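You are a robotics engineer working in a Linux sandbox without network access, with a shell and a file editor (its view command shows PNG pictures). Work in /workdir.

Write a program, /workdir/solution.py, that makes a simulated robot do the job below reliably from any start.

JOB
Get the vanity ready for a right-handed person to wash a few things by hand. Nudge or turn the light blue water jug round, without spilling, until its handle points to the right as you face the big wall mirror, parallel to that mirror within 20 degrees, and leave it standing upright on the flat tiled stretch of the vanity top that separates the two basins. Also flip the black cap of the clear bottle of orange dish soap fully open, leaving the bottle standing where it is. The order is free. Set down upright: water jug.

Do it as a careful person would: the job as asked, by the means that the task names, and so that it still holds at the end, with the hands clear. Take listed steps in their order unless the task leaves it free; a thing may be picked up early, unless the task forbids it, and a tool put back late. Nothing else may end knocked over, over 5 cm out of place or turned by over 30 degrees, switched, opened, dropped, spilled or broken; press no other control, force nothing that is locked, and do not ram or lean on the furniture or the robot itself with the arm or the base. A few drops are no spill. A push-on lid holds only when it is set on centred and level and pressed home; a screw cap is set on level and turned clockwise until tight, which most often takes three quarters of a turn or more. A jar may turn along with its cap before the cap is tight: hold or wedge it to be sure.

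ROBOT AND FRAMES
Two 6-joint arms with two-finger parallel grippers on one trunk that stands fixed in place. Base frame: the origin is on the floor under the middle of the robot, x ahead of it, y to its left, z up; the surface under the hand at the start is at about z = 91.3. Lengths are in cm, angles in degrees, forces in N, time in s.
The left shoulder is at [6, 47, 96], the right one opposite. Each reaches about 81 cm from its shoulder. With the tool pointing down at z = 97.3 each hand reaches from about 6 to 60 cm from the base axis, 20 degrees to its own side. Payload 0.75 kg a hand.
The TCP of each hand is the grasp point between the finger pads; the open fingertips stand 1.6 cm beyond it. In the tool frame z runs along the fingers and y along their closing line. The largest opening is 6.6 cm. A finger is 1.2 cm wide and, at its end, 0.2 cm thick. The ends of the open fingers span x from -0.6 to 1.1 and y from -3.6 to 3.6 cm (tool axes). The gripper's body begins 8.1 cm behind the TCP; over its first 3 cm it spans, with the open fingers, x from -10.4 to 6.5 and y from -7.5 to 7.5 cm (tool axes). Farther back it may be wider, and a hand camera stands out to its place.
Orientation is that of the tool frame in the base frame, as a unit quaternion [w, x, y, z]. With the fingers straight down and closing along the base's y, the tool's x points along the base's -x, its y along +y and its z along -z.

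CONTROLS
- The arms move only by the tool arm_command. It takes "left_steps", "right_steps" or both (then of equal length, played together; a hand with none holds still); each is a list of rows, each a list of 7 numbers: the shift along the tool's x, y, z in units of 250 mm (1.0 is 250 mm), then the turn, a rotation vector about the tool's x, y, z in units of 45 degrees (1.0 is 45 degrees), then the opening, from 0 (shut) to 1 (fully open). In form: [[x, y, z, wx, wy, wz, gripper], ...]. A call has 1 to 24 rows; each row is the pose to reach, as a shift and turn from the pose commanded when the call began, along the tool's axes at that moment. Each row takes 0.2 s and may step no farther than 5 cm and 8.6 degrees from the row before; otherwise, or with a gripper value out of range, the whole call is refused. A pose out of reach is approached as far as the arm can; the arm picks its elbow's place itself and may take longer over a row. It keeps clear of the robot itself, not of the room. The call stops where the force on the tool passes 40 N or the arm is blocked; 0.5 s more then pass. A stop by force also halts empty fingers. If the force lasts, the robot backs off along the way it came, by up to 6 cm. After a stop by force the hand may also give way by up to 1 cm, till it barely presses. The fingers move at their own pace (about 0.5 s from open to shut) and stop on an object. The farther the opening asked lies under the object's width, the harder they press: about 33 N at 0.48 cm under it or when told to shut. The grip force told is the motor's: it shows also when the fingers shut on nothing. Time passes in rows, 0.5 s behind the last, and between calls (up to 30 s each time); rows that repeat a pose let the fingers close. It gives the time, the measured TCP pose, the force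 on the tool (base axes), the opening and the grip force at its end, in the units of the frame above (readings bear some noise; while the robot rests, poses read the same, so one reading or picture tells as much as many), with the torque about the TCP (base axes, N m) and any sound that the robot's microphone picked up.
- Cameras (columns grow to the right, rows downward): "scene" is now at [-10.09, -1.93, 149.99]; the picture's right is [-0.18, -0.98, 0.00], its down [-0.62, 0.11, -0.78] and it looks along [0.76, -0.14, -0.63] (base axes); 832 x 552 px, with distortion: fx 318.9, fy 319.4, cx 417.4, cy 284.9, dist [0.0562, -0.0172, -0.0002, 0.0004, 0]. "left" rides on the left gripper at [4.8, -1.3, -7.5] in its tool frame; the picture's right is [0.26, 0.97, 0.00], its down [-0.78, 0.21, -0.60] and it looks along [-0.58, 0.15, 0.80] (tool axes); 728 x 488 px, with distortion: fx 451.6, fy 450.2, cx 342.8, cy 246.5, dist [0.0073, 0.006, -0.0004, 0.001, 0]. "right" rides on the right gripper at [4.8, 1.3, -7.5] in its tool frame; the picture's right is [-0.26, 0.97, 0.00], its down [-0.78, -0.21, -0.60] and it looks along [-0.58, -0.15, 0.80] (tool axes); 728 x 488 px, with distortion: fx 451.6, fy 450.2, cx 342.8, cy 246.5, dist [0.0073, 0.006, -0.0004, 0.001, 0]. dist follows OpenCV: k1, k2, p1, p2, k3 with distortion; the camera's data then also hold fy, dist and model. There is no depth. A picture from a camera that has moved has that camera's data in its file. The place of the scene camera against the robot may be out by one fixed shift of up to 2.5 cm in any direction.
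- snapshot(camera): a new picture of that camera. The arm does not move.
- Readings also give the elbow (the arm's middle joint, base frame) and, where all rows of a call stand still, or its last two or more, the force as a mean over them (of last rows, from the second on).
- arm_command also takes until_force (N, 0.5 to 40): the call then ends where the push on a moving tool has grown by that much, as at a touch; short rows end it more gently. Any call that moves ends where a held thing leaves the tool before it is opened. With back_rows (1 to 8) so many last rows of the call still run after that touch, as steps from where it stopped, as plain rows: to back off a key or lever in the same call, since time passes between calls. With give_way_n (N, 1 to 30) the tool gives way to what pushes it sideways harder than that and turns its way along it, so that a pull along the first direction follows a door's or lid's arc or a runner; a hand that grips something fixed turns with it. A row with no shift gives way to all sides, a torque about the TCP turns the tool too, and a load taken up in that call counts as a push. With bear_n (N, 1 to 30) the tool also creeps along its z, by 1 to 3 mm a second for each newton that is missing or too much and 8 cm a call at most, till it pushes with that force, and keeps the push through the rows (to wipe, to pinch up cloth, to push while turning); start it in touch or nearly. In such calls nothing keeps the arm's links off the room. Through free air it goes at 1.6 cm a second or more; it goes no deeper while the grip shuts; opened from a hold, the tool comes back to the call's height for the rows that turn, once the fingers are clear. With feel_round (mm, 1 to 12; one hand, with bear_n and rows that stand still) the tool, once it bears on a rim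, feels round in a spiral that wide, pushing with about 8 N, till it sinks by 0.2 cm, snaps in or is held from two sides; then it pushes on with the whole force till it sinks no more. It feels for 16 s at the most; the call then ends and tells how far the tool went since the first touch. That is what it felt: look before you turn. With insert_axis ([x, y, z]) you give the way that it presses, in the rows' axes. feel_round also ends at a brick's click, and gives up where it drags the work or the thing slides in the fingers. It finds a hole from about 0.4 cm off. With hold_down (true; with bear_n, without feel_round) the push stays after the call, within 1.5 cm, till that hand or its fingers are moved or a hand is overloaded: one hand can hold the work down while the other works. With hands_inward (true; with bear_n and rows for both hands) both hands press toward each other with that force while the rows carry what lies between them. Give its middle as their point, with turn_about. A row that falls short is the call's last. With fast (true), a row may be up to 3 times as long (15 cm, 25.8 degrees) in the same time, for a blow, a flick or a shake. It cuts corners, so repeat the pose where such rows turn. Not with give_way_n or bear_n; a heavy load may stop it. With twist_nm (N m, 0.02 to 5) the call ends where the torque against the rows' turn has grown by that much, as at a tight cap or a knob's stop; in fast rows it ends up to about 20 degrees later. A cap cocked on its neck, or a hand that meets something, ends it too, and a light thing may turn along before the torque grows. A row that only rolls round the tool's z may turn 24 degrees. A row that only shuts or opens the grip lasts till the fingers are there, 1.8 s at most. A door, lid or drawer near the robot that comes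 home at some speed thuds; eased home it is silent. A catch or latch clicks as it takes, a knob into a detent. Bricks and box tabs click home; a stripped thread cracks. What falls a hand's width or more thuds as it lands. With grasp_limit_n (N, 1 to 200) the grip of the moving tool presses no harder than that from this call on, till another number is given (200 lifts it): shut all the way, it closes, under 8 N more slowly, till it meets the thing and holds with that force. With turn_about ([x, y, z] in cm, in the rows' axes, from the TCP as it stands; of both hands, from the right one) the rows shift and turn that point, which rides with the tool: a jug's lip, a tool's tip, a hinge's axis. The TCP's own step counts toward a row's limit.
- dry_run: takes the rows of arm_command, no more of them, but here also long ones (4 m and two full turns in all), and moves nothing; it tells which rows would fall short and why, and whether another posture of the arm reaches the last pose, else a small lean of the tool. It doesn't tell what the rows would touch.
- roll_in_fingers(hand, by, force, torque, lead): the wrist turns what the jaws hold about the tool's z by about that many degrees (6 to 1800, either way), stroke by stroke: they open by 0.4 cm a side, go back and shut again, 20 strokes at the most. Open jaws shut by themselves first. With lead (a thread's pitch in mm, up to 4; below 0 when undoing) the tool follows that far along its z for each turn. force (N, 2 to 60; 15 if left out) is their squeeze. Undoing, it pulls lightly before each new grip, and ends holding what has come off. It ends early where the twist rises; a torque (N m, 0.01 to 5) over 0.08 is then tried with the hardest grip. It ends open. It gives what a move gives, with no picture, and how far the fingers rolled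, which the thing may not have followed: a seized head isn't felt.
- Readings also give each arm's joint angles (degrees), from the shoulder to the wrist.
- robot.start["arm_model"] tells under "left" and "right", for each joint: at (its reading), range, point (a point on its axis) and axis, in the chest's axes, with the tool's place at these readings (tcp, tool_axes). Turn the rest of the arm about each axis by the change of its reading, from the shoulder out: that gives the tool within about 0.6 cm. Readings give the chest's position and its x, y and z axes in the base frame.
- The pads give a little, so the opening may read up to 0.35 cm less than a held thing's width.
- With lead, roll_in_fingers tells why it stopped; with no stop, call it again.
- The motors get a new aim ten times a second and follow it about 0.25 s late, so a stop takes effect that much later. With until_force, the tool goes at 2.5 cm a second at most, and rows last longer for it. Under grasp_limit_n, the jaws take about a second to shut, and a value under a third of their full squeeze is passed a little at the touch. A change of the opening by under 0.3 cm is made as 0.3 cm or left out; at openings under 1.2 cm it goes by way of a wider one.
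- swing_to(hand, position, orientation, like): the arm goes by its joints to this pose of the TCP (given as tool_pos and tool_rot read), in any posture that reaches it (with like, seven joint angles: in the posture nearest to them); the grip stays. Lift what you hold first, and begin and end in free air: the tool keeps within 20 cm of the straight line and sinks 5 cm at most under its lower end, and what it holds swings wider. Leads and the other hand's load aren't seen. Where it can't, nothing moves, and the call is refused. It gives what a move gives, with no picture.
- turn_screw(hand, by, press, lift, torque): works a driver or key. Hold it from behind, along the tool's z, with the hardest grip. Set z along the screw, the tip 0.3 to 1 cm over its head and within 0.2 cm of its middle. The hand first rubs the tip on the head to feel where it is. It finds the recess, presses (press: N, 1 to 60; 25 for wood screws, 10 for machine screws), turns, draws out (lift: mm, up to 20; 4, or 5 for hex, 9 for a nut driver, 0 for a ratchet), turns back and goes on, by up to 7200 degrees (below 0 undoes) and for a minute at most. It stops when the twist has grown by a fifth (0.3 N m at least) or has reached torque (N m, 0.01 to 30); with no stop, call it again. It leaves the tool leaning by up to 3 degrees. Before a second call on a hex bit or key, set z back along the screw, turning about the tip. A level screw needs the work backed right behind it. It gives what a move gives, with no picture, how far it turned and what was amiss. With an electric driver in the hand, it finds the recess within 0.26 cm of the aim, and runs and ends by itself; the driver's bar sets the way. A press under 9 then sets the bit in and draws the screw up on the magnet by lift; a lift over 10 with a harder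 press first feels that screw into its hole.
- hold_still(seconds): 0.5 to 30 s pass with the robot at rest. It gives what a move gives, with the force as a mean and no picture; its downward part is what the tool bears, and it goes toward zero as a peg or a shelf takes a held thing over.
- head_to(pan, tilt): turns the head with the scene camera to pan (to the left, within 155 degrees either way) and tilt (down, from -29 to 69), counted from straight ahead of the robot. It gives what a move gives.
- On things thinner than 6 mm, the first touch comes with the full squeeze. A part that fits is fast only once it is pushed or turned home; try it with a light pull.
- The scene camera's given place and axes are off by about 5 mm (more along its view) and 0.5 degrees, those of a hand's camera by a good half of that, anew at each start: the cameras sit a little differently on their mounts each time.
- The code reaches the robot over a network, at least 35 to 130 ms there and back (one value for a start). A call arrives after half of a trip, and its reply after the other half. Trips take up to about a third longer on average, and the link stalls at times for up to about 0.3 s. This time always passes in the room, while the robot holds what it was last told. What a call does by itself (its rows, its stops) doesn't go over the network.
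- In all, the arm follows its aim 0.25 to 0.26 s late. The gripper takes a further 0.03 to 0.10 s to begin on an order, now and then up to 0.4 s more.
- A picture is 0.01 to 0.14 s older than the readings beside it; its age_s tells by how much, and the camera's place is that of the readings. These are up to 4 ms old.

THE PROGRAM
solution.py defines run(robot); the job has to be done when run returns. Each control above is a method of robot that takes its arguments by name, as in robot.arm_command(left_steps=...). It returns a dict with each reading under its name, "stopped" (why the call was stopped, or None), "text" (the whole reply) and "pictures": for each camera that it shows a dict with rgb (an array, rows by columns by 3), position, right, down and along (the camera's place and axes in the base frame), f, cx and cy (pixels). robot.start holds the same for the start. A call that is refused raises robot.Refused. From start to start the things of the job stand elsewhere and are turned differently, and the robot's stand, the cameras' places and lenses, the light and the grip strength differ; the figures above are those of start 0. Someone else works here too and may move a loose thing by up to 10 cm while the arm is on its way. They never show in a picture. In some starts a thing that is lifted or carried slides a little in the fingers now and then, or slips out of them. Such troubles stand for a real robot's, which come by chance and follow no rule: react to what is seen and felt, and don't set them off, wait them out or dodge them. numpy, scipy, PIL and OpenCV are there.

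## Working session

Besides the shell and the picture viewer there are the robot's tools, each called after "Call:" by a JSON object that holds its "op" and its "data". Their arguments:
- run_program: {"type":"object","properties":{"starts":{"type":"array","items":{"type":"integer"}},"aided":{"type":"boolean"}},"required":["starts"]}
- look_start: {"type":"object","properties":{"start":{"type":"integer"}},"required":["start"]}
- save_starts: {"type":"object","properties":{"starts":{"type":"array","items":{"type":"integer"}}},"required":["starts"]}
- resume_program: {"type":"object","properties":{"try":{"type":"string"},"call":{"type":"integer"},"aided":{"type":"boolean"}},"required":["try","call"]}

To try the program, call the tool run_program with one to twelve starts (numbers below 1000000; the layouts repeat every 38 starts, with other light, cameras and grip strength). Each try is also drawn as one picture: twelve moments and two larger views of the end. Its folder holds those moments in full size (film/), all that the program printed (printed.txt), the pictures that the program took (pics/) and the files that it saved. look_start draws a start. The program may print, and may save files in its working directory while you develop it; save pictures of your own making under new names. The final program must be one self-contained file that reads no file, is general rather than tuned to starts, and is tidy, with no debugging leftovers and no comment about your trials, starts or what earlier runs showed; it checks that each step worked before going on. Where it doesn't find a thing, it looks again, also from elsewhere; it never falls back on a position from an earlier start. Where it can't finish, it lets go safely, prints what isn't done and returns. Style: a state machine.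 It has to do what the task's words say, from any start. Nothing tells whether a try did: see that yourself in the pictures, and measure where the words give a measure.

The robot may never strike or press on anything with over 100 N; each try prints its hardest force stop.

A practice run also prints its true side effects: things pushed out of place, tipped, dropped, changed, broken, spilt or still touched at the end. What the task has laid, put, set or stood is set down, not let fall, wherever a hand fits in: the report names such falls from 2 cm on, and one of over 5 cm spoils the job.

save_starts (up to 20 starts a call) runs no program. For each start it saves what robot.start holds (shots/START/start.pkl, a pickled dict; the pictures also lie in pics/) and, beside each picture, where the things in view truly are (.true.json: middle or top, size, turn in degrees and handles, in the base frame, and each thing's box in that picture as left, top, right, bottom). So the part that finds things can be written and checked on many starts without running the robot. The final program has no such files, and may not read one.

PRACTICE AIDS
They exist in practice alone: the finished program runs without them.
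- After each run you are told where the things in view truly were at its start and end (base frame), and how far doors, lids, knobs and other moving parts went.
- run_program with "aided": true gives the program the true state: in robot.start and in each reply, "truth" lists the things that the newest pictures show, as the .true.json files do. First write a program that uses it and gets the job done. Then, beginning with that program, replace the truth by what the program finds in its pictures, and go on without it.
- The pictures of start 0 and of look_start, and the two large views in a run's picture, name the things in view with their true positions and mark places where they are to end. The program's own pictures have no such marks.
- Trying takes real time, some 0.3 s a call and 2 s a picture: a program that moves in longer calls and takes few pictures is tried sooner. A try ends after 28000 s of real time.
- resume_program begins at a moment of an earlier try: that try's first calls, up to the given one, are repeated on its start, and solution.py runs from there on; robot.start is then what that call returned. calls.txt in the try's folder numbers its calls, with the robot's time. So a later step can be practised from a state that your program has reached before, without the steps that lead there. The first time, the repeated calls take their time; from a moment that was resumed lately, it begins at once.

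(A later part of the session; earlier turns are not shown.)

```bash
cd /workdir; ls; wc -l src/*; cat src/d2_moves.py
```

```text
dev
pics
runs
shots
solution.py
src
start0
view
  103 src/a_geom.py
  146 src/b_view.py
   63 src/c2_hand.py
  177 src/c_things.py
   97 src/d2_moves.py
  184 src/d_arm.py
  264 src/e_job.py
 1034 total
# ---------------------------------------------------------------- the motions

class Stroke:
    """A slide and then a turn of the jug, held by its wall at the heading `hold` from its axis."""

    PAD = np.array([0.2, 0.0, -1.2])     # the point of the tool that comes just under the rim
    GRIPS = list(itertools.product((90, -90, 70, -70, 110, -110, 50, -50, 130, -130), (90, -90)))

    def __init__(self, hold, side, lean, slide, turn):
        self.hold, self.side, self.lean, self.slide, self.turn = hold, side, lean, slide, turn

    def pose(self, rim, hold):
        frame = tool_frame(hold + self.side, self.lean)
        return rim + (JUG_RIM - 0.25) * toward(hold) - 0.3 * UP - frame @ self.PAD, frame

    def approach(self, arm, rim):
        """Poses from where the camera sees the whole rim, over and then down to the hold."""
        place, frame = self.pose(rim, self.hold)
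        aside = -5 * toward(self.hold) - 3 * toward(self.hold + self.side)
        return ([arm.eased((place + share * aside, frame), 9) for share in (1, 0.75, 0.5, 0.25)]
                + [arm.eased((place, frame), back) for back in range(9, 0, -1)] + [(place, frame)])

    def poses(self, rim, step=0.6, turn=4.5):
        slides = np.linspace(0, 1, 2 + int(np.linalg.norm(self.slide) / step))
        turns = np.linspace(0, self.turn, 2 + int(abs(self.turn) / turn))
        return ([self.pose(rim + k * self.slide, self.hold) for k in slides]
                + [self.pose(rim + self.slide, self.hold + angle) for angle in turns])

    def posture(self, arm, rim):
        poses = self.poses(rim, 5, 20)
        if max(arm.stretch(pose) for pose in poses) > MAX_STRETCH - 1:
            return None
        return arm.posture(self.approach(arm, rim)[:1] + poses)


class TipMove:
    """A move of the lower fingertip, held flat and pointing at the lid's hinge, more or less."""

    LEANS = SKEWS = ()
    TIP = None      # the point of the tool that the move guides

    def __init__(self, hinge, lid, skew, lean):
        self.lid, self.back, self.ahead = lid, toward(hinge), toward(hinge + skew)
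        self.frame = tool_frame(hinge + skew, lean, 90)

    @classmethod
    def plan(cls, arm, cap, hinge, lid):
        """The first such move that the arm can make, and the joint angles to begin it with."""
        for lean, skew in itertools.product(cls.LEANS, cls.SKEWS):
            move = cls(hinge, lid, skew, lean)
            poses = move.poses(cap)
            waiting = poses[0][0] - 3 * move.ahead + 2 * UP, move.frame
            joints = arm.posture([waiting] + poses[::4] + poses[-1:], 20)
            if joints is not None:
                return move, joints
        raise Trouble('the lid is out of reach')

    def pose(self, tip, twist=0):
        frame = self.frame @ rotation(twist * UP)
        return tip - frame @ self.TIP, frame

    def through(self, poses, step):
        return poses[:1] + [pose for a, b in zip(poses, poses[1:]) for pose in between(a, b, step, 5)]


class Pry(TipMove):
    """The tip goes into the gap under the tab and twists there, with one edge on the collar.

    It is pushed a little too far and then lowered: should it meet the tab's front,
    the bottle leans away and swings back as soon as the tip is level with the gap.
    """

    LEANS, SKEWS = (89, 85), (4, 8, 12, 0, 16, -4, 20, -10, 25, -20)
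    TIP = TIP_LOW - [0, HALF_OPEN / 2 + 0.2, 0]

    def poses(self, cap):
        left = np.cross(UP, self.ahead)
        edge = cap + (-1.3 * self.back @ left - 0.62) * left
        return self.through([self.pose(edge + along * self.ahead + height * UP, twist)
                             for along, height, twist in ((-2.1, 0.38, 0), (-0.7, 0.38, 0),
                                                          (-0.7, -0.35, 0), (-0.7, -0.35, 60),
                                                          (-0.6, 0.7, 60), (-2.6, 0.9, 60))], 0.15)


class Push(TipMove):
    """The tip goes in under the raised lid's edge and round its hinge, a little past its stop."""

    LEANS, SKEWS = (72, 76, 68), (15, 20, 25, 30, 35, -20, -30, -40)
    TIP = (TIP_LOW + TIP_HIGH) / 2 - [0, HALF_OPEN / 2 + 0.1, 0]

    def poses(self, cap):
        hinge = cap + HINGE[0] * self.back + HINGE[2] * UP
        arc = [hinge + 2.05 * rotation(np.cross(UP, self.back) * angle) @ -self.back
               for angle in np.linspace(np.clip(self.lid - 25, 11, 90), LID_OPEN + 10, 12)]
        front = cap - 2.4 * self.ahead + (arc[0] - cap)[2] * UP
        away = arc[-1] + 1.5 * UP - 0.7 * self.ahead
        return self.through([self.pose(tip) for tip in [front, *arc, away]], 0.35)
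```

```bash
cd /workdir; cat src/e_job.py; cat dev/build.sh
```

```text
# ---------------------------------------------------------------- the job

class State(enum.Enum):
    FIND_JUG = enum.auto()
    INSPECT_JUG = enum.auto()
    GRIP_JUG = enum.auto()
    TURN_JUG = enum.auto()
    FIND_BOTTLE = enum.auto()
    FIND_TAB = enum.auto()
    PRY_LID = enum.auto()
    PUSH_LID = enum.auto()
    CHECK_LID = enum.auto()
    CHOOSE = enum.auto()
    REVIEW = enum.auto()
    END = enum.auto()


class Part:
    """One of the job's two parts, with the arm that does it."""

    def __init__(self, name, arm, first):
        self.name, self.arm, self.first = name, arm, first
        self.done, self.tries = False, 0

    def count_try(self):
        self.tries += 1
        if self.tries > MAX_TRIES:
            raise Trouble('too many tries')


class Job:
    """The state machine: each state is the method of its name and gives the next state."""

    def __init__(self, robot):
        self.robot = robot
        self.left, self.right = Arm(robot, 'left'), Arm(robot, 'right')
        self.parts = [Part('turning the jug', self.left, State.FIND_JUG),
                      Part('opening the cap', self.right, State.FIND_BOTTLE)]
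        self.part = None
        self.goal = None        # the heading that the handle is to have
        self.rim = self.handle = self.stroke = None
        self.grips_tried = []   # since the last stroke that went through
        self.turned = 0.0       # by the stroke that is still to be judged
        self.lead = 0.0         # what short strokes have been seen to lose
        self.cap = self.hinge = None
        self.lid = 0.0
        self.pried = self.pushed = False

    def run(self):
        state = State.CHOOSE
        while state is not State.END:
            try:
                state = getattr(self, state.name.lower())()
            except (Trouble, self.robot.Refused) as trouble:
                print('%s: %s' % (state.name, trouble))
                self.let_go()
                state = State.END if state is State.REVIEW else State.CHOOSE
        for part in self.parts:
            print('%s: %s' % ('Done' if part.done else 'NOT done', part.name))

    def choose(self):
        """Take up a part that is still open."""
        for part in self.parts:
            if not part.done and part.tries < MAX_TRIES:
                self.part = part
                return part.first
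        return State.REVIEW

    def finish(self):
        self.part.done = True
        self.part.arm.go_home()
        return State.CHOOSE

    def let_go(self):
        """Release what the working hand holds, draw it clear and take it home."""
        arm = self.part.arm
        for step in (arm.release, arm.retreat, arm.go_home):
            try:
                step()
            except (Trouble, self.robot.Refused) as trouble:
                print('Letting go: %s' % trouble)

    def search(self, find, name):
        """Look for a thing with the scene camera, turning the head while it is not found."""
        for head in (None, (0, 42), (25, 45), (-25, 40), (0, 55)):
            if head:
                self.robot.head_to(pan=head[0], tilt=head[1])
            view = View(self.robot.snapshot(camera='scene')['pictures']['scene'])
            place = find(view)
            if place is not None:
                return view, place
        raise Trouble('%s is not in sight' % name)

    def review(self):
        """With both hands away, see that what was done still holds."""
        jug, cap = self.parts
        if jug.done:
            jug.done = False
            view, rim = self.search(find_jug, 'the jug')
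            handle = find_handle((view, rim))
            jug.done = handle is not None and abs(wrap(handle - self.goal)) < 16
            if not jug.done:
                return State.CHOOSE
        if cap.done:
            cap.done = False
            self.search(find_bottle, 'the upright bottle')
            cap.done = True
        return State.END

    # The jug.

    def find_jug(self):
        """Find the jug and the mirror, and hold the left camera over the jug."""
        self.part.count_try()
        view, self.rim = self.search(find_jug, 'the jug')
        if self.goal is None:
            self.goal = Counter(view).facing - 90
        self.hover()
        return State.INSPECT_JUG

    def hover(self):
        outward = heading_of(self.rim - self.left.shoulder)
        side = 1 if self.left.joints[5] > 0 else -1
        self.left.reach(
            self.left.camera.pose_facing(self.rim, 30, tool_frame(outward + swerve, lean, 180))
            for lean in (40, 48, 56, 64) for swerve in (25 * side, -25 * side))

    def inspect_jug(self):
        """Measure the handle's heading and the room round the jug; plan what is left to do."""
        view = self.left.look()
        self.rim = find_jug(view, self.rim, 8)
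        if self.rim is None:
            raise Trouble('the jug is not under the hand')
        scene, rim = self.search(find_jug, 'the jug')
        if np.linalg.norm((rim - self.rim)[:2]) > 6:
            raise Trouble('the jug has moved')
        self.handle = find_handle((view, self.rim), (scene, rim))
        if self.handle is None:
            raise Trouble('the handle does not show')
        counter, turn = Counter(scene), wrap(self.goal - self.handle)
        shifts, room = counter.room(scene, rim)
        here = room.flat[np.linalg.norm(shifts, axis=-1).argmin()]
        print('The handle is %.0f degrees off, with %.0f cm of room round the jug' % (turn, here))
        if abs(turn) < min(8 + self.part.tries, 12) and (here > 6.5 or self.part.tries > 3):
            return self.finish()
        if 0 < abs(self.turned) < 40:
            self.lead = np.clip(self.lead + turn, -15, 15)
        self.stroke, self.turned = self.plan_stroke(turn + self.lead, shifts, room), 0.0
        return State.GRIP_JUG

    def plan_stroke(self, turn, shifts, room):
        """Choose a slide to a roomy place, the shortest that lets the arm make the turn."""
        distance = np.linalg.norm((self.rim + shifts - self.left.shoulder)[..., :2], axis=-1)
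        cost = np.linalg.norm(shifts, axis=-1) + 2.5 * np.maximum(0, 11 - room) + 99 * (room < 6)
        for limit, share, steepest in ((54, 1, 24), (49, 1, 36), (49, 0.5, 36), (49, 0, 48)):
            _, slide = best_of(-cost - 2.0 * np.maximum(0, distance - limit), shifts)
            for lean in sorted(range(-steepest, steepest + 1, 12), key=abs):
                for hold, side in Stroke.GRIPS:
                    stroke = Stroke(self.handle + hold, side, lean, slide, turn * share)
                    if ((hold, side) not in self.grips_tried
                            and stroke.posture(self.left, self.rim) is not None):
                        self.grips_tried.append((hold, side))
                        return stroke
        raise Trouble('the jug is out of reach')

    def grip_jug(self):
        """Take the jug's wall from above, with one finger inside and one outside."""
        self.part.count_try()
        arm, stroke = self.left, self.stroke
        arm.travel(stroke.posture(arm, self.rim))
        rim = find_jug(arm.look(), self.rim, 4)
        if rim is None or np.linalg.norm(rim - self.rim) > 3.5:
            raise Trouble('the jug is not where it was')
        self.rim = rim
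        arm.follow(stroke.approach(arm, rim), free=True)
        if not 0.05 < arm.grip(0) < 1.5:
            raise Trouble('the fingers did not close on the jug')
        return State.TURN_JUG

    def turn_jug(self):
        """Slide and turn the jug, pressing down a little so that it stays flat on the tiles."""
        self.left.follow(self.stroke.poses(self.rim - 0.8 * UP))
        self.left.release()
        self.left.retreat()
        self.rim, self.turned, self.grips_tried = self.rim + self.stroke.slide, self.stroke.turn, []
        self.hover()
        return State.INSPECT_JUG

    # The cap.

    def find_bottle(self):
        """Find the bottle, and then its cap from nearby."""
        self.part.count_try()
        _, self.cap = self.search(find_bottle, 'the bottle')
        if not self.pried:
            self.hinge = heading_of(self.cap - self.right.shoulder)
        self.face_cap(18, (15, 25, 35), (62, 70, 78))
        self.see_cap(LID_ANGLES if self.pried else (0,), 7)
        return State.CHECK_LID if self.pried else State.FIND_TAB

    def face_cap(self, distance, swerves, leans):
        """Hold the right camera in front of the cap, swerved from the way that its lid swings."""
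        arm = self.right
        arm.opening = OPENING
        arm.reach(arm.camera.pose_facing(self.cap, distance, tool_frame(self.hinge + swerve, lean, 180))
                  for swerve in swerves for lean in leans)

    def see_cap(self, lids, reach):
        """Measure the cap's place and the lid's angle with the right camera."""
        view = self.right.look()
        seen = find_cap(view, self.cap, self.hinge, lids, reach)
        if seen is None:
            raise Trouble('the cap is not where it was')
        self.cap, self.lid = seen
        return view

    def find_tab(self):
        """Measure the way in which the lid swings, from more than one side if need be."""
        gloss = 0.0
        for swerve in (5, -5, 15, -15, 25, 0):
            self.face_cap(13.5, swerve + np.arange(0, 41, 5), (66, 72))
            gloss = gloss + tab_gloss(self.see_cap((0,), 3.5), self.cap)
            hinge = find_hinge(gloss)
            if hinge is not None:
                self.hinge = hinge
                return State.PRY_LID
        raise Trouble("the lid's tab does not show")

    def move_tip(self, kind):
        """Line the fingertip up with the cap by sight, and make a move of this kind."""
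        self.part.count_try()
        arm, lid = self.right, self.lid
        move, joints = kind.plan(arm, self.cap, self.hinge, lid)
        arm.opening = HALF_OPEN
        arm.travel(joints)
        for short, reach, tolerance in ((0.7, 3.5, 0.3), (0.0, 1.5, 0.13)):
            self.see_cap((lid,), reach)
            place, frame = move.poses(self.cap)[0]
            arm.place(move.TIP, place + frame @ move.TIP - short * move.ahead, frame, tolerance)
        self.pried, self.pushed = True, kind is Push
        arm.follow(move.poses(self.cap)[1:])
        arm.retreat()
        return State.CHECK_LID

    def pry_lid(self):
        """Twist the lid out of its catch."""
        return self.move_tip(Pry)

    def push_lid(self):
        """Sweep the lid round to its stop."""
        return self.move_tip(Push)

    def check_lid(self):
        """Measure the lid's angle from the side, and choose what it needs next."""
        self.face_cap(16, (50, 40, 30, -45), (86, 80))
        self.see_cap(LID_ANGLES, 3.5)
        print('The lid stands at %.0f degrees' % self.lid)
        if self.pushed and self.lid > LID_OPEN - 7:
            return self.finish()
        return State.FIND_TAB if self.lid < LID_AJAR else State.PUSH_LID


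def run(robot):
    Job(robot).run()
#!/bin/bash
cd /workdir/src; cat a_geom.py b_view.py c_things.py c2_hand.py d_arm.py d2_moves.py e_job.py > /workdir/dev/sol.py
cp /workdir/dev/sol.py /workdir/solution.py
for f in "$@"; do cat /workdir/dev/$f >> /workdir/solution.py; done
```

```bash
cd /workdir; cat src/a_geom.py src/b_view.py
```

```text
"""Turn the water jug's handle to the right and flip the soap bottle's cap open.

The left hand takes the jug by its rim and turns it where it stands. The right
hand slips a fingertip between the cap's collar and the lid's tab, twists the
lid out of its catch and pushes it over. Every step is checked in pictures.

Lengths are in cm and angles in degrees; places are in the base frame.
"""
import enum
import itertools
import math

import cv2
import numpy as np
from scipy import ndimage as ndi
from scipy.optimize import least_squares

UP = np.array([0.0, 0.0, 1.0])
HEADINGS = np.arange(-180.0, 180.0)
COUNTER = 91.3

# The gripper, in the tool frame.
OPENING = 6.6
HALF_OPEN = 3.2
TIP_LOW = np.array([-0.25, 0.0, 1.6])    # fingertip corner away from the camera
TIP_HIGH = np.array([0.8, 0.0, 1.6])     # fingertip corner on the camera's side
WRIST = np.array([0.0, 0.0, -20.0])

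# The jug, from the middle of its rim, with the handle along x.
JUG_HEIGHT, JUG_RIM, JUG_FOOT = 14.1, 5.45, 4.7
JUG_HANDLE = [(5.0, -2.4), (9.1, -2.9), (9.1, -9.6), (4.8, -10.6)]

# The cap, from the middle of its collar's top, with the hinge along x.
CAP_HEIGHT = 19.0
HINGE = np.array([1.25, 0.0, 0.1])
LID_AJAR, LID_OPEN = 15.0, 150.0
LID_ANGLES = (0, 30, 60, 90, 120, 150)

EASY_STRETCH, MAX_STRETCH = 56.5, 59.3      # from the shoulder to the wrist
STRAIGHT_ELBOW = 24.0   # the least angle that the elbow is asked to take
WRIST_SEEDS = np.array([[0, 50, -140], [0, 50, 0], [0, 50, 140], [110, 35, -30]])
MAX_TRIES = 12


class Trouble(Exception):
    """A step did not go as it should."""


# ---------------------------------------------------------------- geometry

def unit(v):
    return np.asarray(v, float) / np.linalg.norm(v)


def wrap(degrees):
    return (degrees + 180.0) % 360.0 - 180.0


def toward(heading):
    return np.array([math.cos(math.radians(heading)), math.sin(math.radians(heading)), 0.0])


def heading_of(v):
    return math.degrees(math.atan2(v[1], v[0]))


def rotation(vector):
    """The matrix of a rotation vector in degrees."""
    return cv2.Rodrigues(np.radians(np.asarray(vector, float)))[0]


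def rotation_vector(matrix):
    return np.degrees(cv2.Rodrigues(matrix)[0].ravel())


def orthonormal(columns):
    u, _, v = np.linalg.svd(np.array(columns, float).T)
    return u @ v


def tool_frame(heading, lean, roll=0.0):
    """Fingers down, leaned toward the heading, then rolled about their own axis."""
    return (rotation(heading * UP) @ rotation([0, -lean, 0])
            @ np.diag([-1.0, 1.0, -1.0]) @ rotation(roll * UP))


def between(start, end, step, turn):
    """Poses from behind start up to end, at most step and turn apart."""
    shift, spin = end[0] - start[0], rotation_vector(start[1].T @ end[1])
    n = max(1, math.ceil(np.linalg.norm(shift) / step), math.ceil(np.linalg.norm(spin) / turn))
    return [(start[0] + shift * k / n, start[1] @ rotation(spin * k / n)) for k in range(1, n + 1)]


def circle(radius, z, n=40):
    a = np.arange(n) * 2 * np.pi / n
    return np.c_[radius * np.cos(a), radius * np.sin(a), np.full(n, float(z))]


def grid(xs, ys, z):
    x, y = np.meshgrid(xs, ys, indexing='ij')
    return np.stack([x, y, np.full(x.shape, float(z))], -1)


# ---------------------------------------------------------------- pictures

class View:
    """A picture with its camera, as brightness and as blue-green tint."""

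    def __init__(self, picture):
        self.position = np.array(picture['position'], float)
        self.axes = orthonormal([picture['right'], picture['down'], picture['along']])
        self.focal = np.array([picture['f'], picture.get('fy', picture['f'])])
        self.centre = np.array([picture['cx'], picture['cy']])
        self.dist = np.array(picture.get('dist', [0] * 5), float)
        rgb = picture['rgb'].astype('float32')
        self.light = ndi.gaussian_filter(np.log(rgb.mean(2) + 15), 0.8)
        self.tint = np.log(cv2.GaussianBlur(rgb, (0, 0), 1.2) + 20) @ np.float32([-1, 1.3, -0.3])
        self.usable = np.ones(self.light.shape, 'uint8')

    def project(self, points):
        local = (np.asarray(points, float) - self.position) @ self.axes
        depth = np.maximum(local[..., 2], 0.1)
        x, y = local[..., 0] / depth, local[..., 1] / depth
        k1, k2, p1, p2, k3 = self.dist
        r2 = np.minimum(x * x + y * y, 3.0)
        k = 1 + r2 * (k1 + r2 * (k2 + r2 * k3))
        bent = [x * k + 2 * p1 * x * y + p2 * (r2 + 2 * x * x),
                y * k + 2 * p2 * x * y + p1 * (r2 + 2 * y * y)]
        return np.stack(bent, -1) * self.focal + self.centre

    def ray(self, pixel):
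        flat = (np.asarray(pixel, float) - self.centre) / self.focal
        x, y = cv2.undistortPoints(flat.reshape(1, 1, 2), np.eye(3), self.dist).ravel()
        return self.axes @ [x, y, 1.0]

    def shows(self, pixels):
        return ndi.map_coordinates(self.usable, [pixels[..., 1], pixels[..., 0]], order=0) > 0

    def mask(self, parts, margin=0):
        """The pixels that these convex bodies cover."""
        return filled([self.project(part) for part in parts], self.light.shape, margin)


def filled(pixel_sets, shape, margin=0):
    mask = np.zeros(shape, 'uint8')
    for pixels in pixel_sets:
        cv2.fillConvexPoly(mask, cv2.convexHull(pixels.round().astype('int32')), 1)
    return cv2.dilate(mask, disc(margin))


def disc(radius):
    return cv2.getStructuringElement(cv2.MORPH_ELLIPSE, (2 * radius + 1, 2 * radius + 1))


def sample(image, pixels):
    return ndi.map_coordinates(image, [pixels[..., 1], pixels[..., 0]], order=1, mode='nearest')


def contrast(view, image, places, inner, outer):
    """For each place, how much higher the image is at the outer points than at the inner."""
    means, seen = [], True
    for offsets in (outer, inner):
        pixels = view.project(places[..., None, :] + offsets)
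        shown = view.shows(pixels)
        means.append((sample(image, pixels) * shown).sum(-1) / np.maximum(shown.sum(-1), 1))
        seen = seen & (shown.mean(-1) > 0.25)
    return (means[0] - means[1]) * seen


def best_of(score, places):
    index = np.unravel_index(score.argmax(), score.shape)
    return score[index], places[index]


def find_edges(image, pixels, normals, reach):
    """The steepest rise along each normal within reach: where it is and how high."""
    offsets = np.arange(-reach - 1, reach + 1.01, 0.25)
    values = sample(image, pixels[:, None] + offsets[:, None] * normals[:, None])
    rise, offsets = values[:, 8:] - values[:, :-8], offsets[4:-4]
    best = (rise * np.exp(-0.5 * (offsets / (1.5 * reach)) ** 2)).argmax(1)
    return pixels + offsets[best, None] * normals, rise[np.arange(len(pixels)), best]


def outline(view, parts):
    """Points on the joint silhouette of convex bodies, as mixes of their corners, and normals."""
    corners = [view.project(part) for part in parts]
    hulls = [cv2.convexHull(c.astype('float32'), returnPoints=False).ravel() for c in corners]
    shapes = [c[h].astype('float32') for c, h in zip(corners, hulls)]
    firsts = np.cumsum([0] + [len(part) for part in parts])
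    mixes, normals = [], []
    for k, (pixels, hull) in enumerate(zip(corners, hulls)):
        others = shapes[:k] + shapes[k + 1:]
        for i, j in zip(hull, np.roll(hull, -1)):
            side = pixels[j] - pixels[i]
            normal = np.array([side[1], -side[0]]) / max(np.linalg.norm(side), 1e-9)
            n = int(np.clip(np.linalg.norm(side) / 3, 1, 30))
            for t in (np.arange(n) + 0.5) / n:
                point = tuple(float(v) for v in pixels[i] + t * side)
                if all(cv2.pointPolygonTest(other, point, True) < -2 for other in others):
                    mix = np.zeros(firsts[-1])
                    mix[firsts[k] + i], mix[firsts[k] + j] = 1 - t, t
                    mixes.append(mix)
                    normals.append(normal * np.sign(normal @ (pixels[i] - pixels.mean(0))))
    return np.array(mixes), np.array(normals)


def fit_outline(view, image, model, guess, spread, reaches, step, slack):
    """Fit a model's silhouette to edges where the image rises outward by about step.

    Gives the model's parameters, the share of its outline on such edges, and that outline's length.
    """
    guess = x = np.array(guess, float)
    for reach in reaches:
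        parts = model(x)
        mixes, normals = outline(view, parts)
        pixels = view.project(mixes @ np.vstack(parts))
        edges, rise = find_edges(image, pixels, normals, reach)
        shown = view.shows(pixels) & view.shows(edges)
        weight = np.clip(rise / step - 0.3, 0, 1) * shown

        def misses(x):
            return ((view.project(mixes @ np.vstack(model(x))) - edges) * normals).sum(1)

        def residuals(x):
            miss, scale = weight * misses(x), max(slack / 2, reach / 5)
            return np.r_[np.sign(miss) * scale * np.sqrt(np.log1p((miss / scale) ** 2)),
                         (x - guess) / spread]

        x = least_squares(residuals, x, x_scale=spread, max_nfev=25).x
    on_edge = (np.abs(misses(x)) < slack) & (weight > 0.3)
    length = max(shown.sum(), 0.35 * len(shown))
    return x, on_edge.sum() / length, length


def bearing(view, image, body, centre, points):
    """How plainly (up to 1) a part sticks out of a round body, and in which heading."""
    headings = np.arange(-180.0, 180.0, 2.0)
    pixels = view.project(np.array([points @ rotation(h * UP).T for h in headings]) + centre)
    covered = view.mask(body, 1)
    shown = view.shows(pixels) & (sample(covered.astype('float32'), pixels) < 0.5)
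    if not shown.any() or not covered.any():
        return 0.0, 0.0
    values = sample(image, pixels)
    inside, outside = np.median(image[covered > 0]), np.median(values[shown])
    likeness = np.clip(2 * (values - outside) / (inside - outside + 1e-9) - 1, -1, 1)
    score = ndi.gaussian_filter1d((likeness * shown).mean(1), 1.0, mode='wrap')
    return score.max(), headings[score.argmax()]
```

```bash
cd /workdir; cat src/c_things.py src/c2_hand.py
```

```text
# ---------------------------------------------------------------- the things in pictures

def jug_body(x):
    """The jug's body for its rim's middle and two angles of tilt."""
    body = np.vstack([circle(JUG_RIM, 0), circle(JUG_FOOT, -JUG_HEIGHT)])
    return [body @ rotation([x[3], x[4], 0]).T + x[:3]]


def find_jug(view, near=None, reach=12.0):
    """The middle of the jug's rim, or None. Without near, all of the counter is searched."""
    if near is None:
        places = grid(np.arange(15, 80, 1.5), np.arange(-40, 60, 1.5), COUNTER + JUG_HEIGHT)
    else:
        places = near + grid(*[np.linspace(-reach, reach, 33)] * 2, 0)
    inner = np.vstack([circle(JUG_RIM - 0.7, 0, 24), circle(JUG_FOOT - 0.7, -10, 12)])
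    outer = np.vstack([circle(JUG_RIM + 1.0, 0, 24), circle(JUG_FOOT + 2.5, -JUG_HEIGHT, 12)])
    bluish = np.maximum(view.tint, np.percentile(view.tint, 35))
    score, place = best_of(contrast(view, -bluish, places, inner, outer), places)
    if score < 0.025:
        return None
    per_cm = view.focal[0] / np.linalg.norm(place - view.position)
    reaches = [max(2, round(per_cm * cm)) for cm in (1.5, 1.1, 0.8, 0.4, 0.2)]
    x, share, _ = fit_outline(view, -bluish, jug_body, [*place, 0, 0], [5, 5, 0.5, 3, 3],
                              reaches, 0.04, max(1.5, 0.12 * per_cm))
    return x[:3] if share > 0.45 else None


def find_handle(*sights):
    """The handle's heading from the (view, rim) that shows it best, or None."""
    bar = np.vstack([np.linspace(a, b, 8) for a, b in zip(JUG_HANDLE, JUG_HANDLE[1:])])
    points = np.array([[r, side, z] for r, z in bar for side in (-0.4, 0, 0.4)])
    plain, heading = max(bearing(view, view.tint, jug_body([*rim, 0, 0]), rim, points)
                         for view, rim in sights)
    return heading if plain > 0.12 else None


def find_bottle(view):
    """The place of the cap of the upright bottle with orange soap, or None."""
    def upright(sideways, heights):
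        return [across * s + UP * (h - CAP_HEIGHT) for s in sideways for h in heights]

    places = grid(np.arange(20, 85, 0.5), np.arange(-75, 25, 0.5), COUNTER + CAP_HEIGHT)
    across = toward(-100)
    orange = contrast(view, view.tint, places, upright((-1.5, 0, 1.5), (1, 2.5, 4, 6, 8, 10)),
                      upright((-6, 6), (1, 4, 8)) + upright((-2, 0, 2), (-5, -3.5, 15)))
    black = contrast(view, view.light, places, upright((-0.7, 0, 0.7), (18, 18.7, 19.4)),
                     upright((-3, 3), (17.5, 18.5, 19.5)) + upright((-1, 1), (15, 22)))
    score, place = best_of(np.clip(orange, 0, 0.4) * np.clip(black, 0, 1.2), places)
    return place if score > 0.04 else None


def cap_parts(view, x):
    """Collar, lid and tab for the cap's place, two angles of tilt, heading and lid angle.

    Seen steeply, the collar's glossy side is bright, and only its top counts.
    """
    steep = unit(view.position - x[:3])[2] > 0.8
    collar = np.vstack([circle(1.45, -0.1 if steep else -1.76), circle(1.45, -0.07), circle(1.38, 0)])
    lid = np.vstack([circle(1.05, 0.05), circle(1.05, 0.64), circle(0.9, 0.79)])
    tab = np.array(list(itertools.product((-1.53, -0.8), (-0.41, 0.41), (0.44, 0.68))))
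    swing = rotation([0, x[6], 0])
    frame = rotation([x[3], x[4], 0]) @ rotation(x[5] * UP)
    parts = [collar] + [(part - HINGE) @ swing.T + HINGE for part in (lid, tab)]
    return [part @ frame.T + x[:3] for part in parts]


def scan_cap(view, near, heading, lid, reach):
    """The place within reach of near where the picture is most like the dark cap, and how like."""
    light = np.where(view.usable, view.light, np.median(view.light[view.usable > 0]) - 0.3)
    light = light.astype('float32')
    rows, columns = np.indices(light.shape)
    distance = np.linalg.norm(near - view.position)
    middle = view.project(near)
    far = np.hypot(columns - middle[0], rows - middle[1]) > view.focal[0] * reach / distance
    best = (-1.0, near)
    for shift in np.linspace(-1, 1, 7) * min(reach, 0.3 * distance):
        place = near + shift * unit(near - view.position)
        parts = cap_parts(view, [*place, 0, 0, heading, lid])
        shapes = [view.project(part) - middle for part in parts]
        half = int(min(max(np.abs(shape).max() for shape in shapes), 250) * 1.2) + 6
        body = filled([shape + half for shape in shapes], (2 * half + 1, 2 * half + 1))
        band = disc(max(2, round(0.25 * view.focal[0] / (distance + shift))))
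        around, border = cv2.dilate(body, band) - body, body - cv2.erode(body, band)
        kernel = around / around.sum() - (border / border.sum() + body / body.sum()) / 2
        score = cv2.filter2D(light, -1, kernel.astype('float32'), borderType=cv2.BORDER_REPLICATE)
        score[far] = -1.0
        row, column = np.unravel_index(score.argmax(), score.shape)
        if score[row, column] > best[0]:
            depth = (place - view.position) @ view.axes[:, 2]
            best = (score[row, column], view.position + depth * view.ray((column, row)))
    return best


def find_cap(view, near, hinge, lids, reach):
    """The cap's place and its lid's angle, or None. The fit starts from each of lids in turn."""
    fits = []
    for lid in lids:
        likeness, place = scan_cap(view, near, hinge, lid, reach)
        if likeness > 0.2:
            fits.append(fit_outline(view, view.light, lambda x: cap_parts(view, x),
                                    [*place, 0, 0, hinge, lid], [2, 2, 2, 1.5, 1.5, 5, 10],
                                    (12, 6, 3, 2), 0.25, 1.2))
    fits = [fit for fit in fits if fit[1] > 0.5]
    if not fits:
        return None
    x = max(fits, key=lambda fit: (fit[1] - 0.35) * fit[2])[0]
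    return x[:3], x[6]


def tab_gloss(view, cap):
    """For each heading of the hinge, how plainly the tab across from it shows its two glossy edges."""
    lines = grid(np.linspace(-1.36, -1.08, 10), np.outer((-1, 1), (0.28, 0.41, 0.54)).ravel(), 0.6)
    pixels = view.project(np.array([lines @ rotation(h * UP).T for h in HEADINGS]) + cap)
    inner, edge, outer = sample(view.light, pixels).mean(1).reshape(-1, 2, 3).T
    gloss = ndi.maximum_filter1d(edge - np.maximum(inner, outer), 3, mode='wrap')
    return np.sqrt(np.clip(gloss + 0.02, 0, 0.4).prod(0))


def find_hinge(gloss):
    """The heading at which the gloss stands well out from all others, or None."""
    plain, heading = best_of(gloss, HEADINGS)
    others = gloss[np.abs(wrap(HEADINGS - heading)) > 15]
    return heading if plain > 1.4 * others.max() + 0.05 else None


class Counter:
    """The vanity top as a map, with the heading that faces the mirror."""

    CELL = 0.5
    TRIM = 5.5      # the width of the raised edge over the wooden front

    def __init__(self, view):
        self.places = grid(np.arange(10, 90, self.CELL), np.arange(-50, 60, self.CELL), COUNTER)
        pixels = view.project(self.places)
        self.shown = view.shows(pixels)
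        self.light, self.tint = sample(view.light, pixels), sample(view.tint, pixels)
        self.facing = self.find_facing()

    def lines(self, heading):
        """For each cell, the number of the line across this heading that it lies on."""
        lines = (self.places @ toward(heading) / self.CELL).round().astype(int)
        return lines - lines.min()

    def find_facing(self):
        """The heading square to the long lines of the tiles, the front edge and the mirror."""
        slope = np.array(np.gradient(ndi.gaussian_filter(self.light, 1.0)))[:, self.shown]

        def sharpness(heading):
            rises = np.bincount(self.lines(heading)[self.shown], toward(heading)[:2] @ slope)
            return (rises ** 2).sum()

        return max(np.arange(-44.0, 45.0), key=sharpness)

    def front(self, wooden):
        """The cells up to the end of the raised front edge."""
        lines = self.lines(self.facing)
        share = np.bincount(lines.ravel(), wooden.ravel()) / (np.bincount(lines.ravel()) + 1)
        edge = max(np.flatnonzero(share[:len(share) // 2] > 0.5), default=0)
        return lines <= edge + self.TRIM / self.CELL

    def room(self, view, rim):
        """Shifts of the jug, and for each its distance from what is not flat tile."""
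        light, tint = ndi.median_filter(self.light, 5), ndi.median_filter(self.tint, 5)
        tint = tint - np.median(tint[self.shown])
        sight = rim - JUG_HEIGHT * UP - view.position
        shifts = self.places - view.position - sight * (COUNTER - view.position[2]) / sight[2]
        body = view.mask(jug_body([*rim, 0, 0]), 2).astype('float32')
        jug = (sample(body, view.project(self.places)) > 0.5) | (tint > 0.05)
        shaded = ndi.binary_dilation(jug, disc(5)) | (np.linalg.norm(shifts, axis=-1) < 10)
        cloth = (tint < -0.05) | (light < np.median(light[self.shown]) - 0.7)
        uneven = ndi.gaussian_gradient_magnitude(light, 1.0) / self.CELL > 0.08
        patches = ndi.label(ndi.binary_opening((cloth & ~jug) | (uneven & ~shaded), disc(1)))[0]
        taken = (patches > 0) & (np.bincount(patches.ravel())[patches] * self.CELL ** 2 > 10)
        flat = self.shown & ~taken & ~self.front((tint < -0.05) & self.shown)
        return shifts, ndi.distance_transform_edt(flat) * self.CELL


class HandCamera:
    """A hand's camera. Where it truly sits is told by where the fingertips show."""

    def __init__(self, picture, tool, width):
        view = View(picture)
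        self.position = tool[1].T @ (view.position - tool[0])
        self.axes = tool[1].T @ view.axes
        self.certainty = 0.0
        self.view(picture, tool, width)

    def view(self, picture, tool, width):
        """The picture as taken at this pose of the tool, with the fingers masked."""
        view, (place, frame) = View(picture), tool
        view.position, view.axes = place + frame @ self.position, frame @ self.axes
        if self.certainty < 0.9 and width > OPENING - 0.2:
            self.calibrate(view, place, frame, width)
            view.position = place + frame @ self.position
        fingers = [np.array([[x + dx * back, side * (width / 2 + y + dy * back), TIP_LOW[2] - back]
                             for back in (0, 6) for y, dy in ((0, 0.05), (0.2, 0.42))
                             for x, dx in ((TIP_LOW[0], -0.37), (TIP_HIGH[0], 0.22))])
                   for side in (-1, 1)]
        view.usable = 1 - view.mask([finger @ frame.T + place for finger in fingers], 6)
        return view

    def calibrate(self, view, place, frame, width):
        """Find the shift that lays the fingers' ends and lower edges on those in the picture."""
        points, normals = [], []
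        for side in (-1, 1):
            low, high = (corner + [0, side * width / 2, 0] for corner in (TIP_LOW, TIP_HIGH))
            for along, span, outward in (([-0.368, 0.104 * side, -1], (0.2, 3), [-1, 0, 0]),
                                         (high - low, (0.15, 0.8), [0, 0, 1])):
                line = (low + np.outer(np.linspace(*span, 16), along)) @ frame.T + place
                pixels, beside = view.project(line), view.project(line + 0.1 * frame @ outward)
                normal = unit((pixels[-1] - pixels[0])[::-1] * [1, -1])
                points.append(line)
                normals += [normal * np.sign(normal @ (beside[0] - pixels[0]))] * 16
        points, normals = np.vstack(points), np.array(normals)
        shifts = np.mgrid[-1:1.01:0.06, -1:1.01:0.06, -1:1.01:0.2].reshape(3, -1).T @ view.axes.T
        pixels = view.project(points - shifts[:, None])
        down, right = np.gradient(ndi.gaussian_filter(view.light, 2.0))
        rise = sample(right, pixels) * normals[:, 0] + sample(down, pixels) * normals[:, 1]
        shift = shifts[np.minimum(rise, 0.12).mean(1).argmax()]
        for reach in (5, 3, 2):
            edges, rise = find_edges(view.light, view.project(points - shift), normals, reach)

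            def misses(shift):
                miss = ((view.project(points - shift) - edges) * normals).sum(1)
                return np.clip(rise / 0.3, 0, 1) * miss

            shift = least_squares(misses, shift, loss='soft_l1', f_scale=0.5).x
        certainty = ((np.abs(misses(shift)) < 1.2) & (rise > 0.1)).mean()
        if certainty > max(self.certainty, 0.6):
            self.position, self.certainty = self.position + frame.T @ shift, certainty

    def pose_at(self, position, frame):
        """The tool pose that puts the camera here."""
        return position - frame @ self.position, frame

    def pose_facing(self, target, distance, frame):
        """The tool pose from which the camera looks straight at the target."""
        return self.pose_at(target - distance * frame @ self.axes[:, 2], frame)
```

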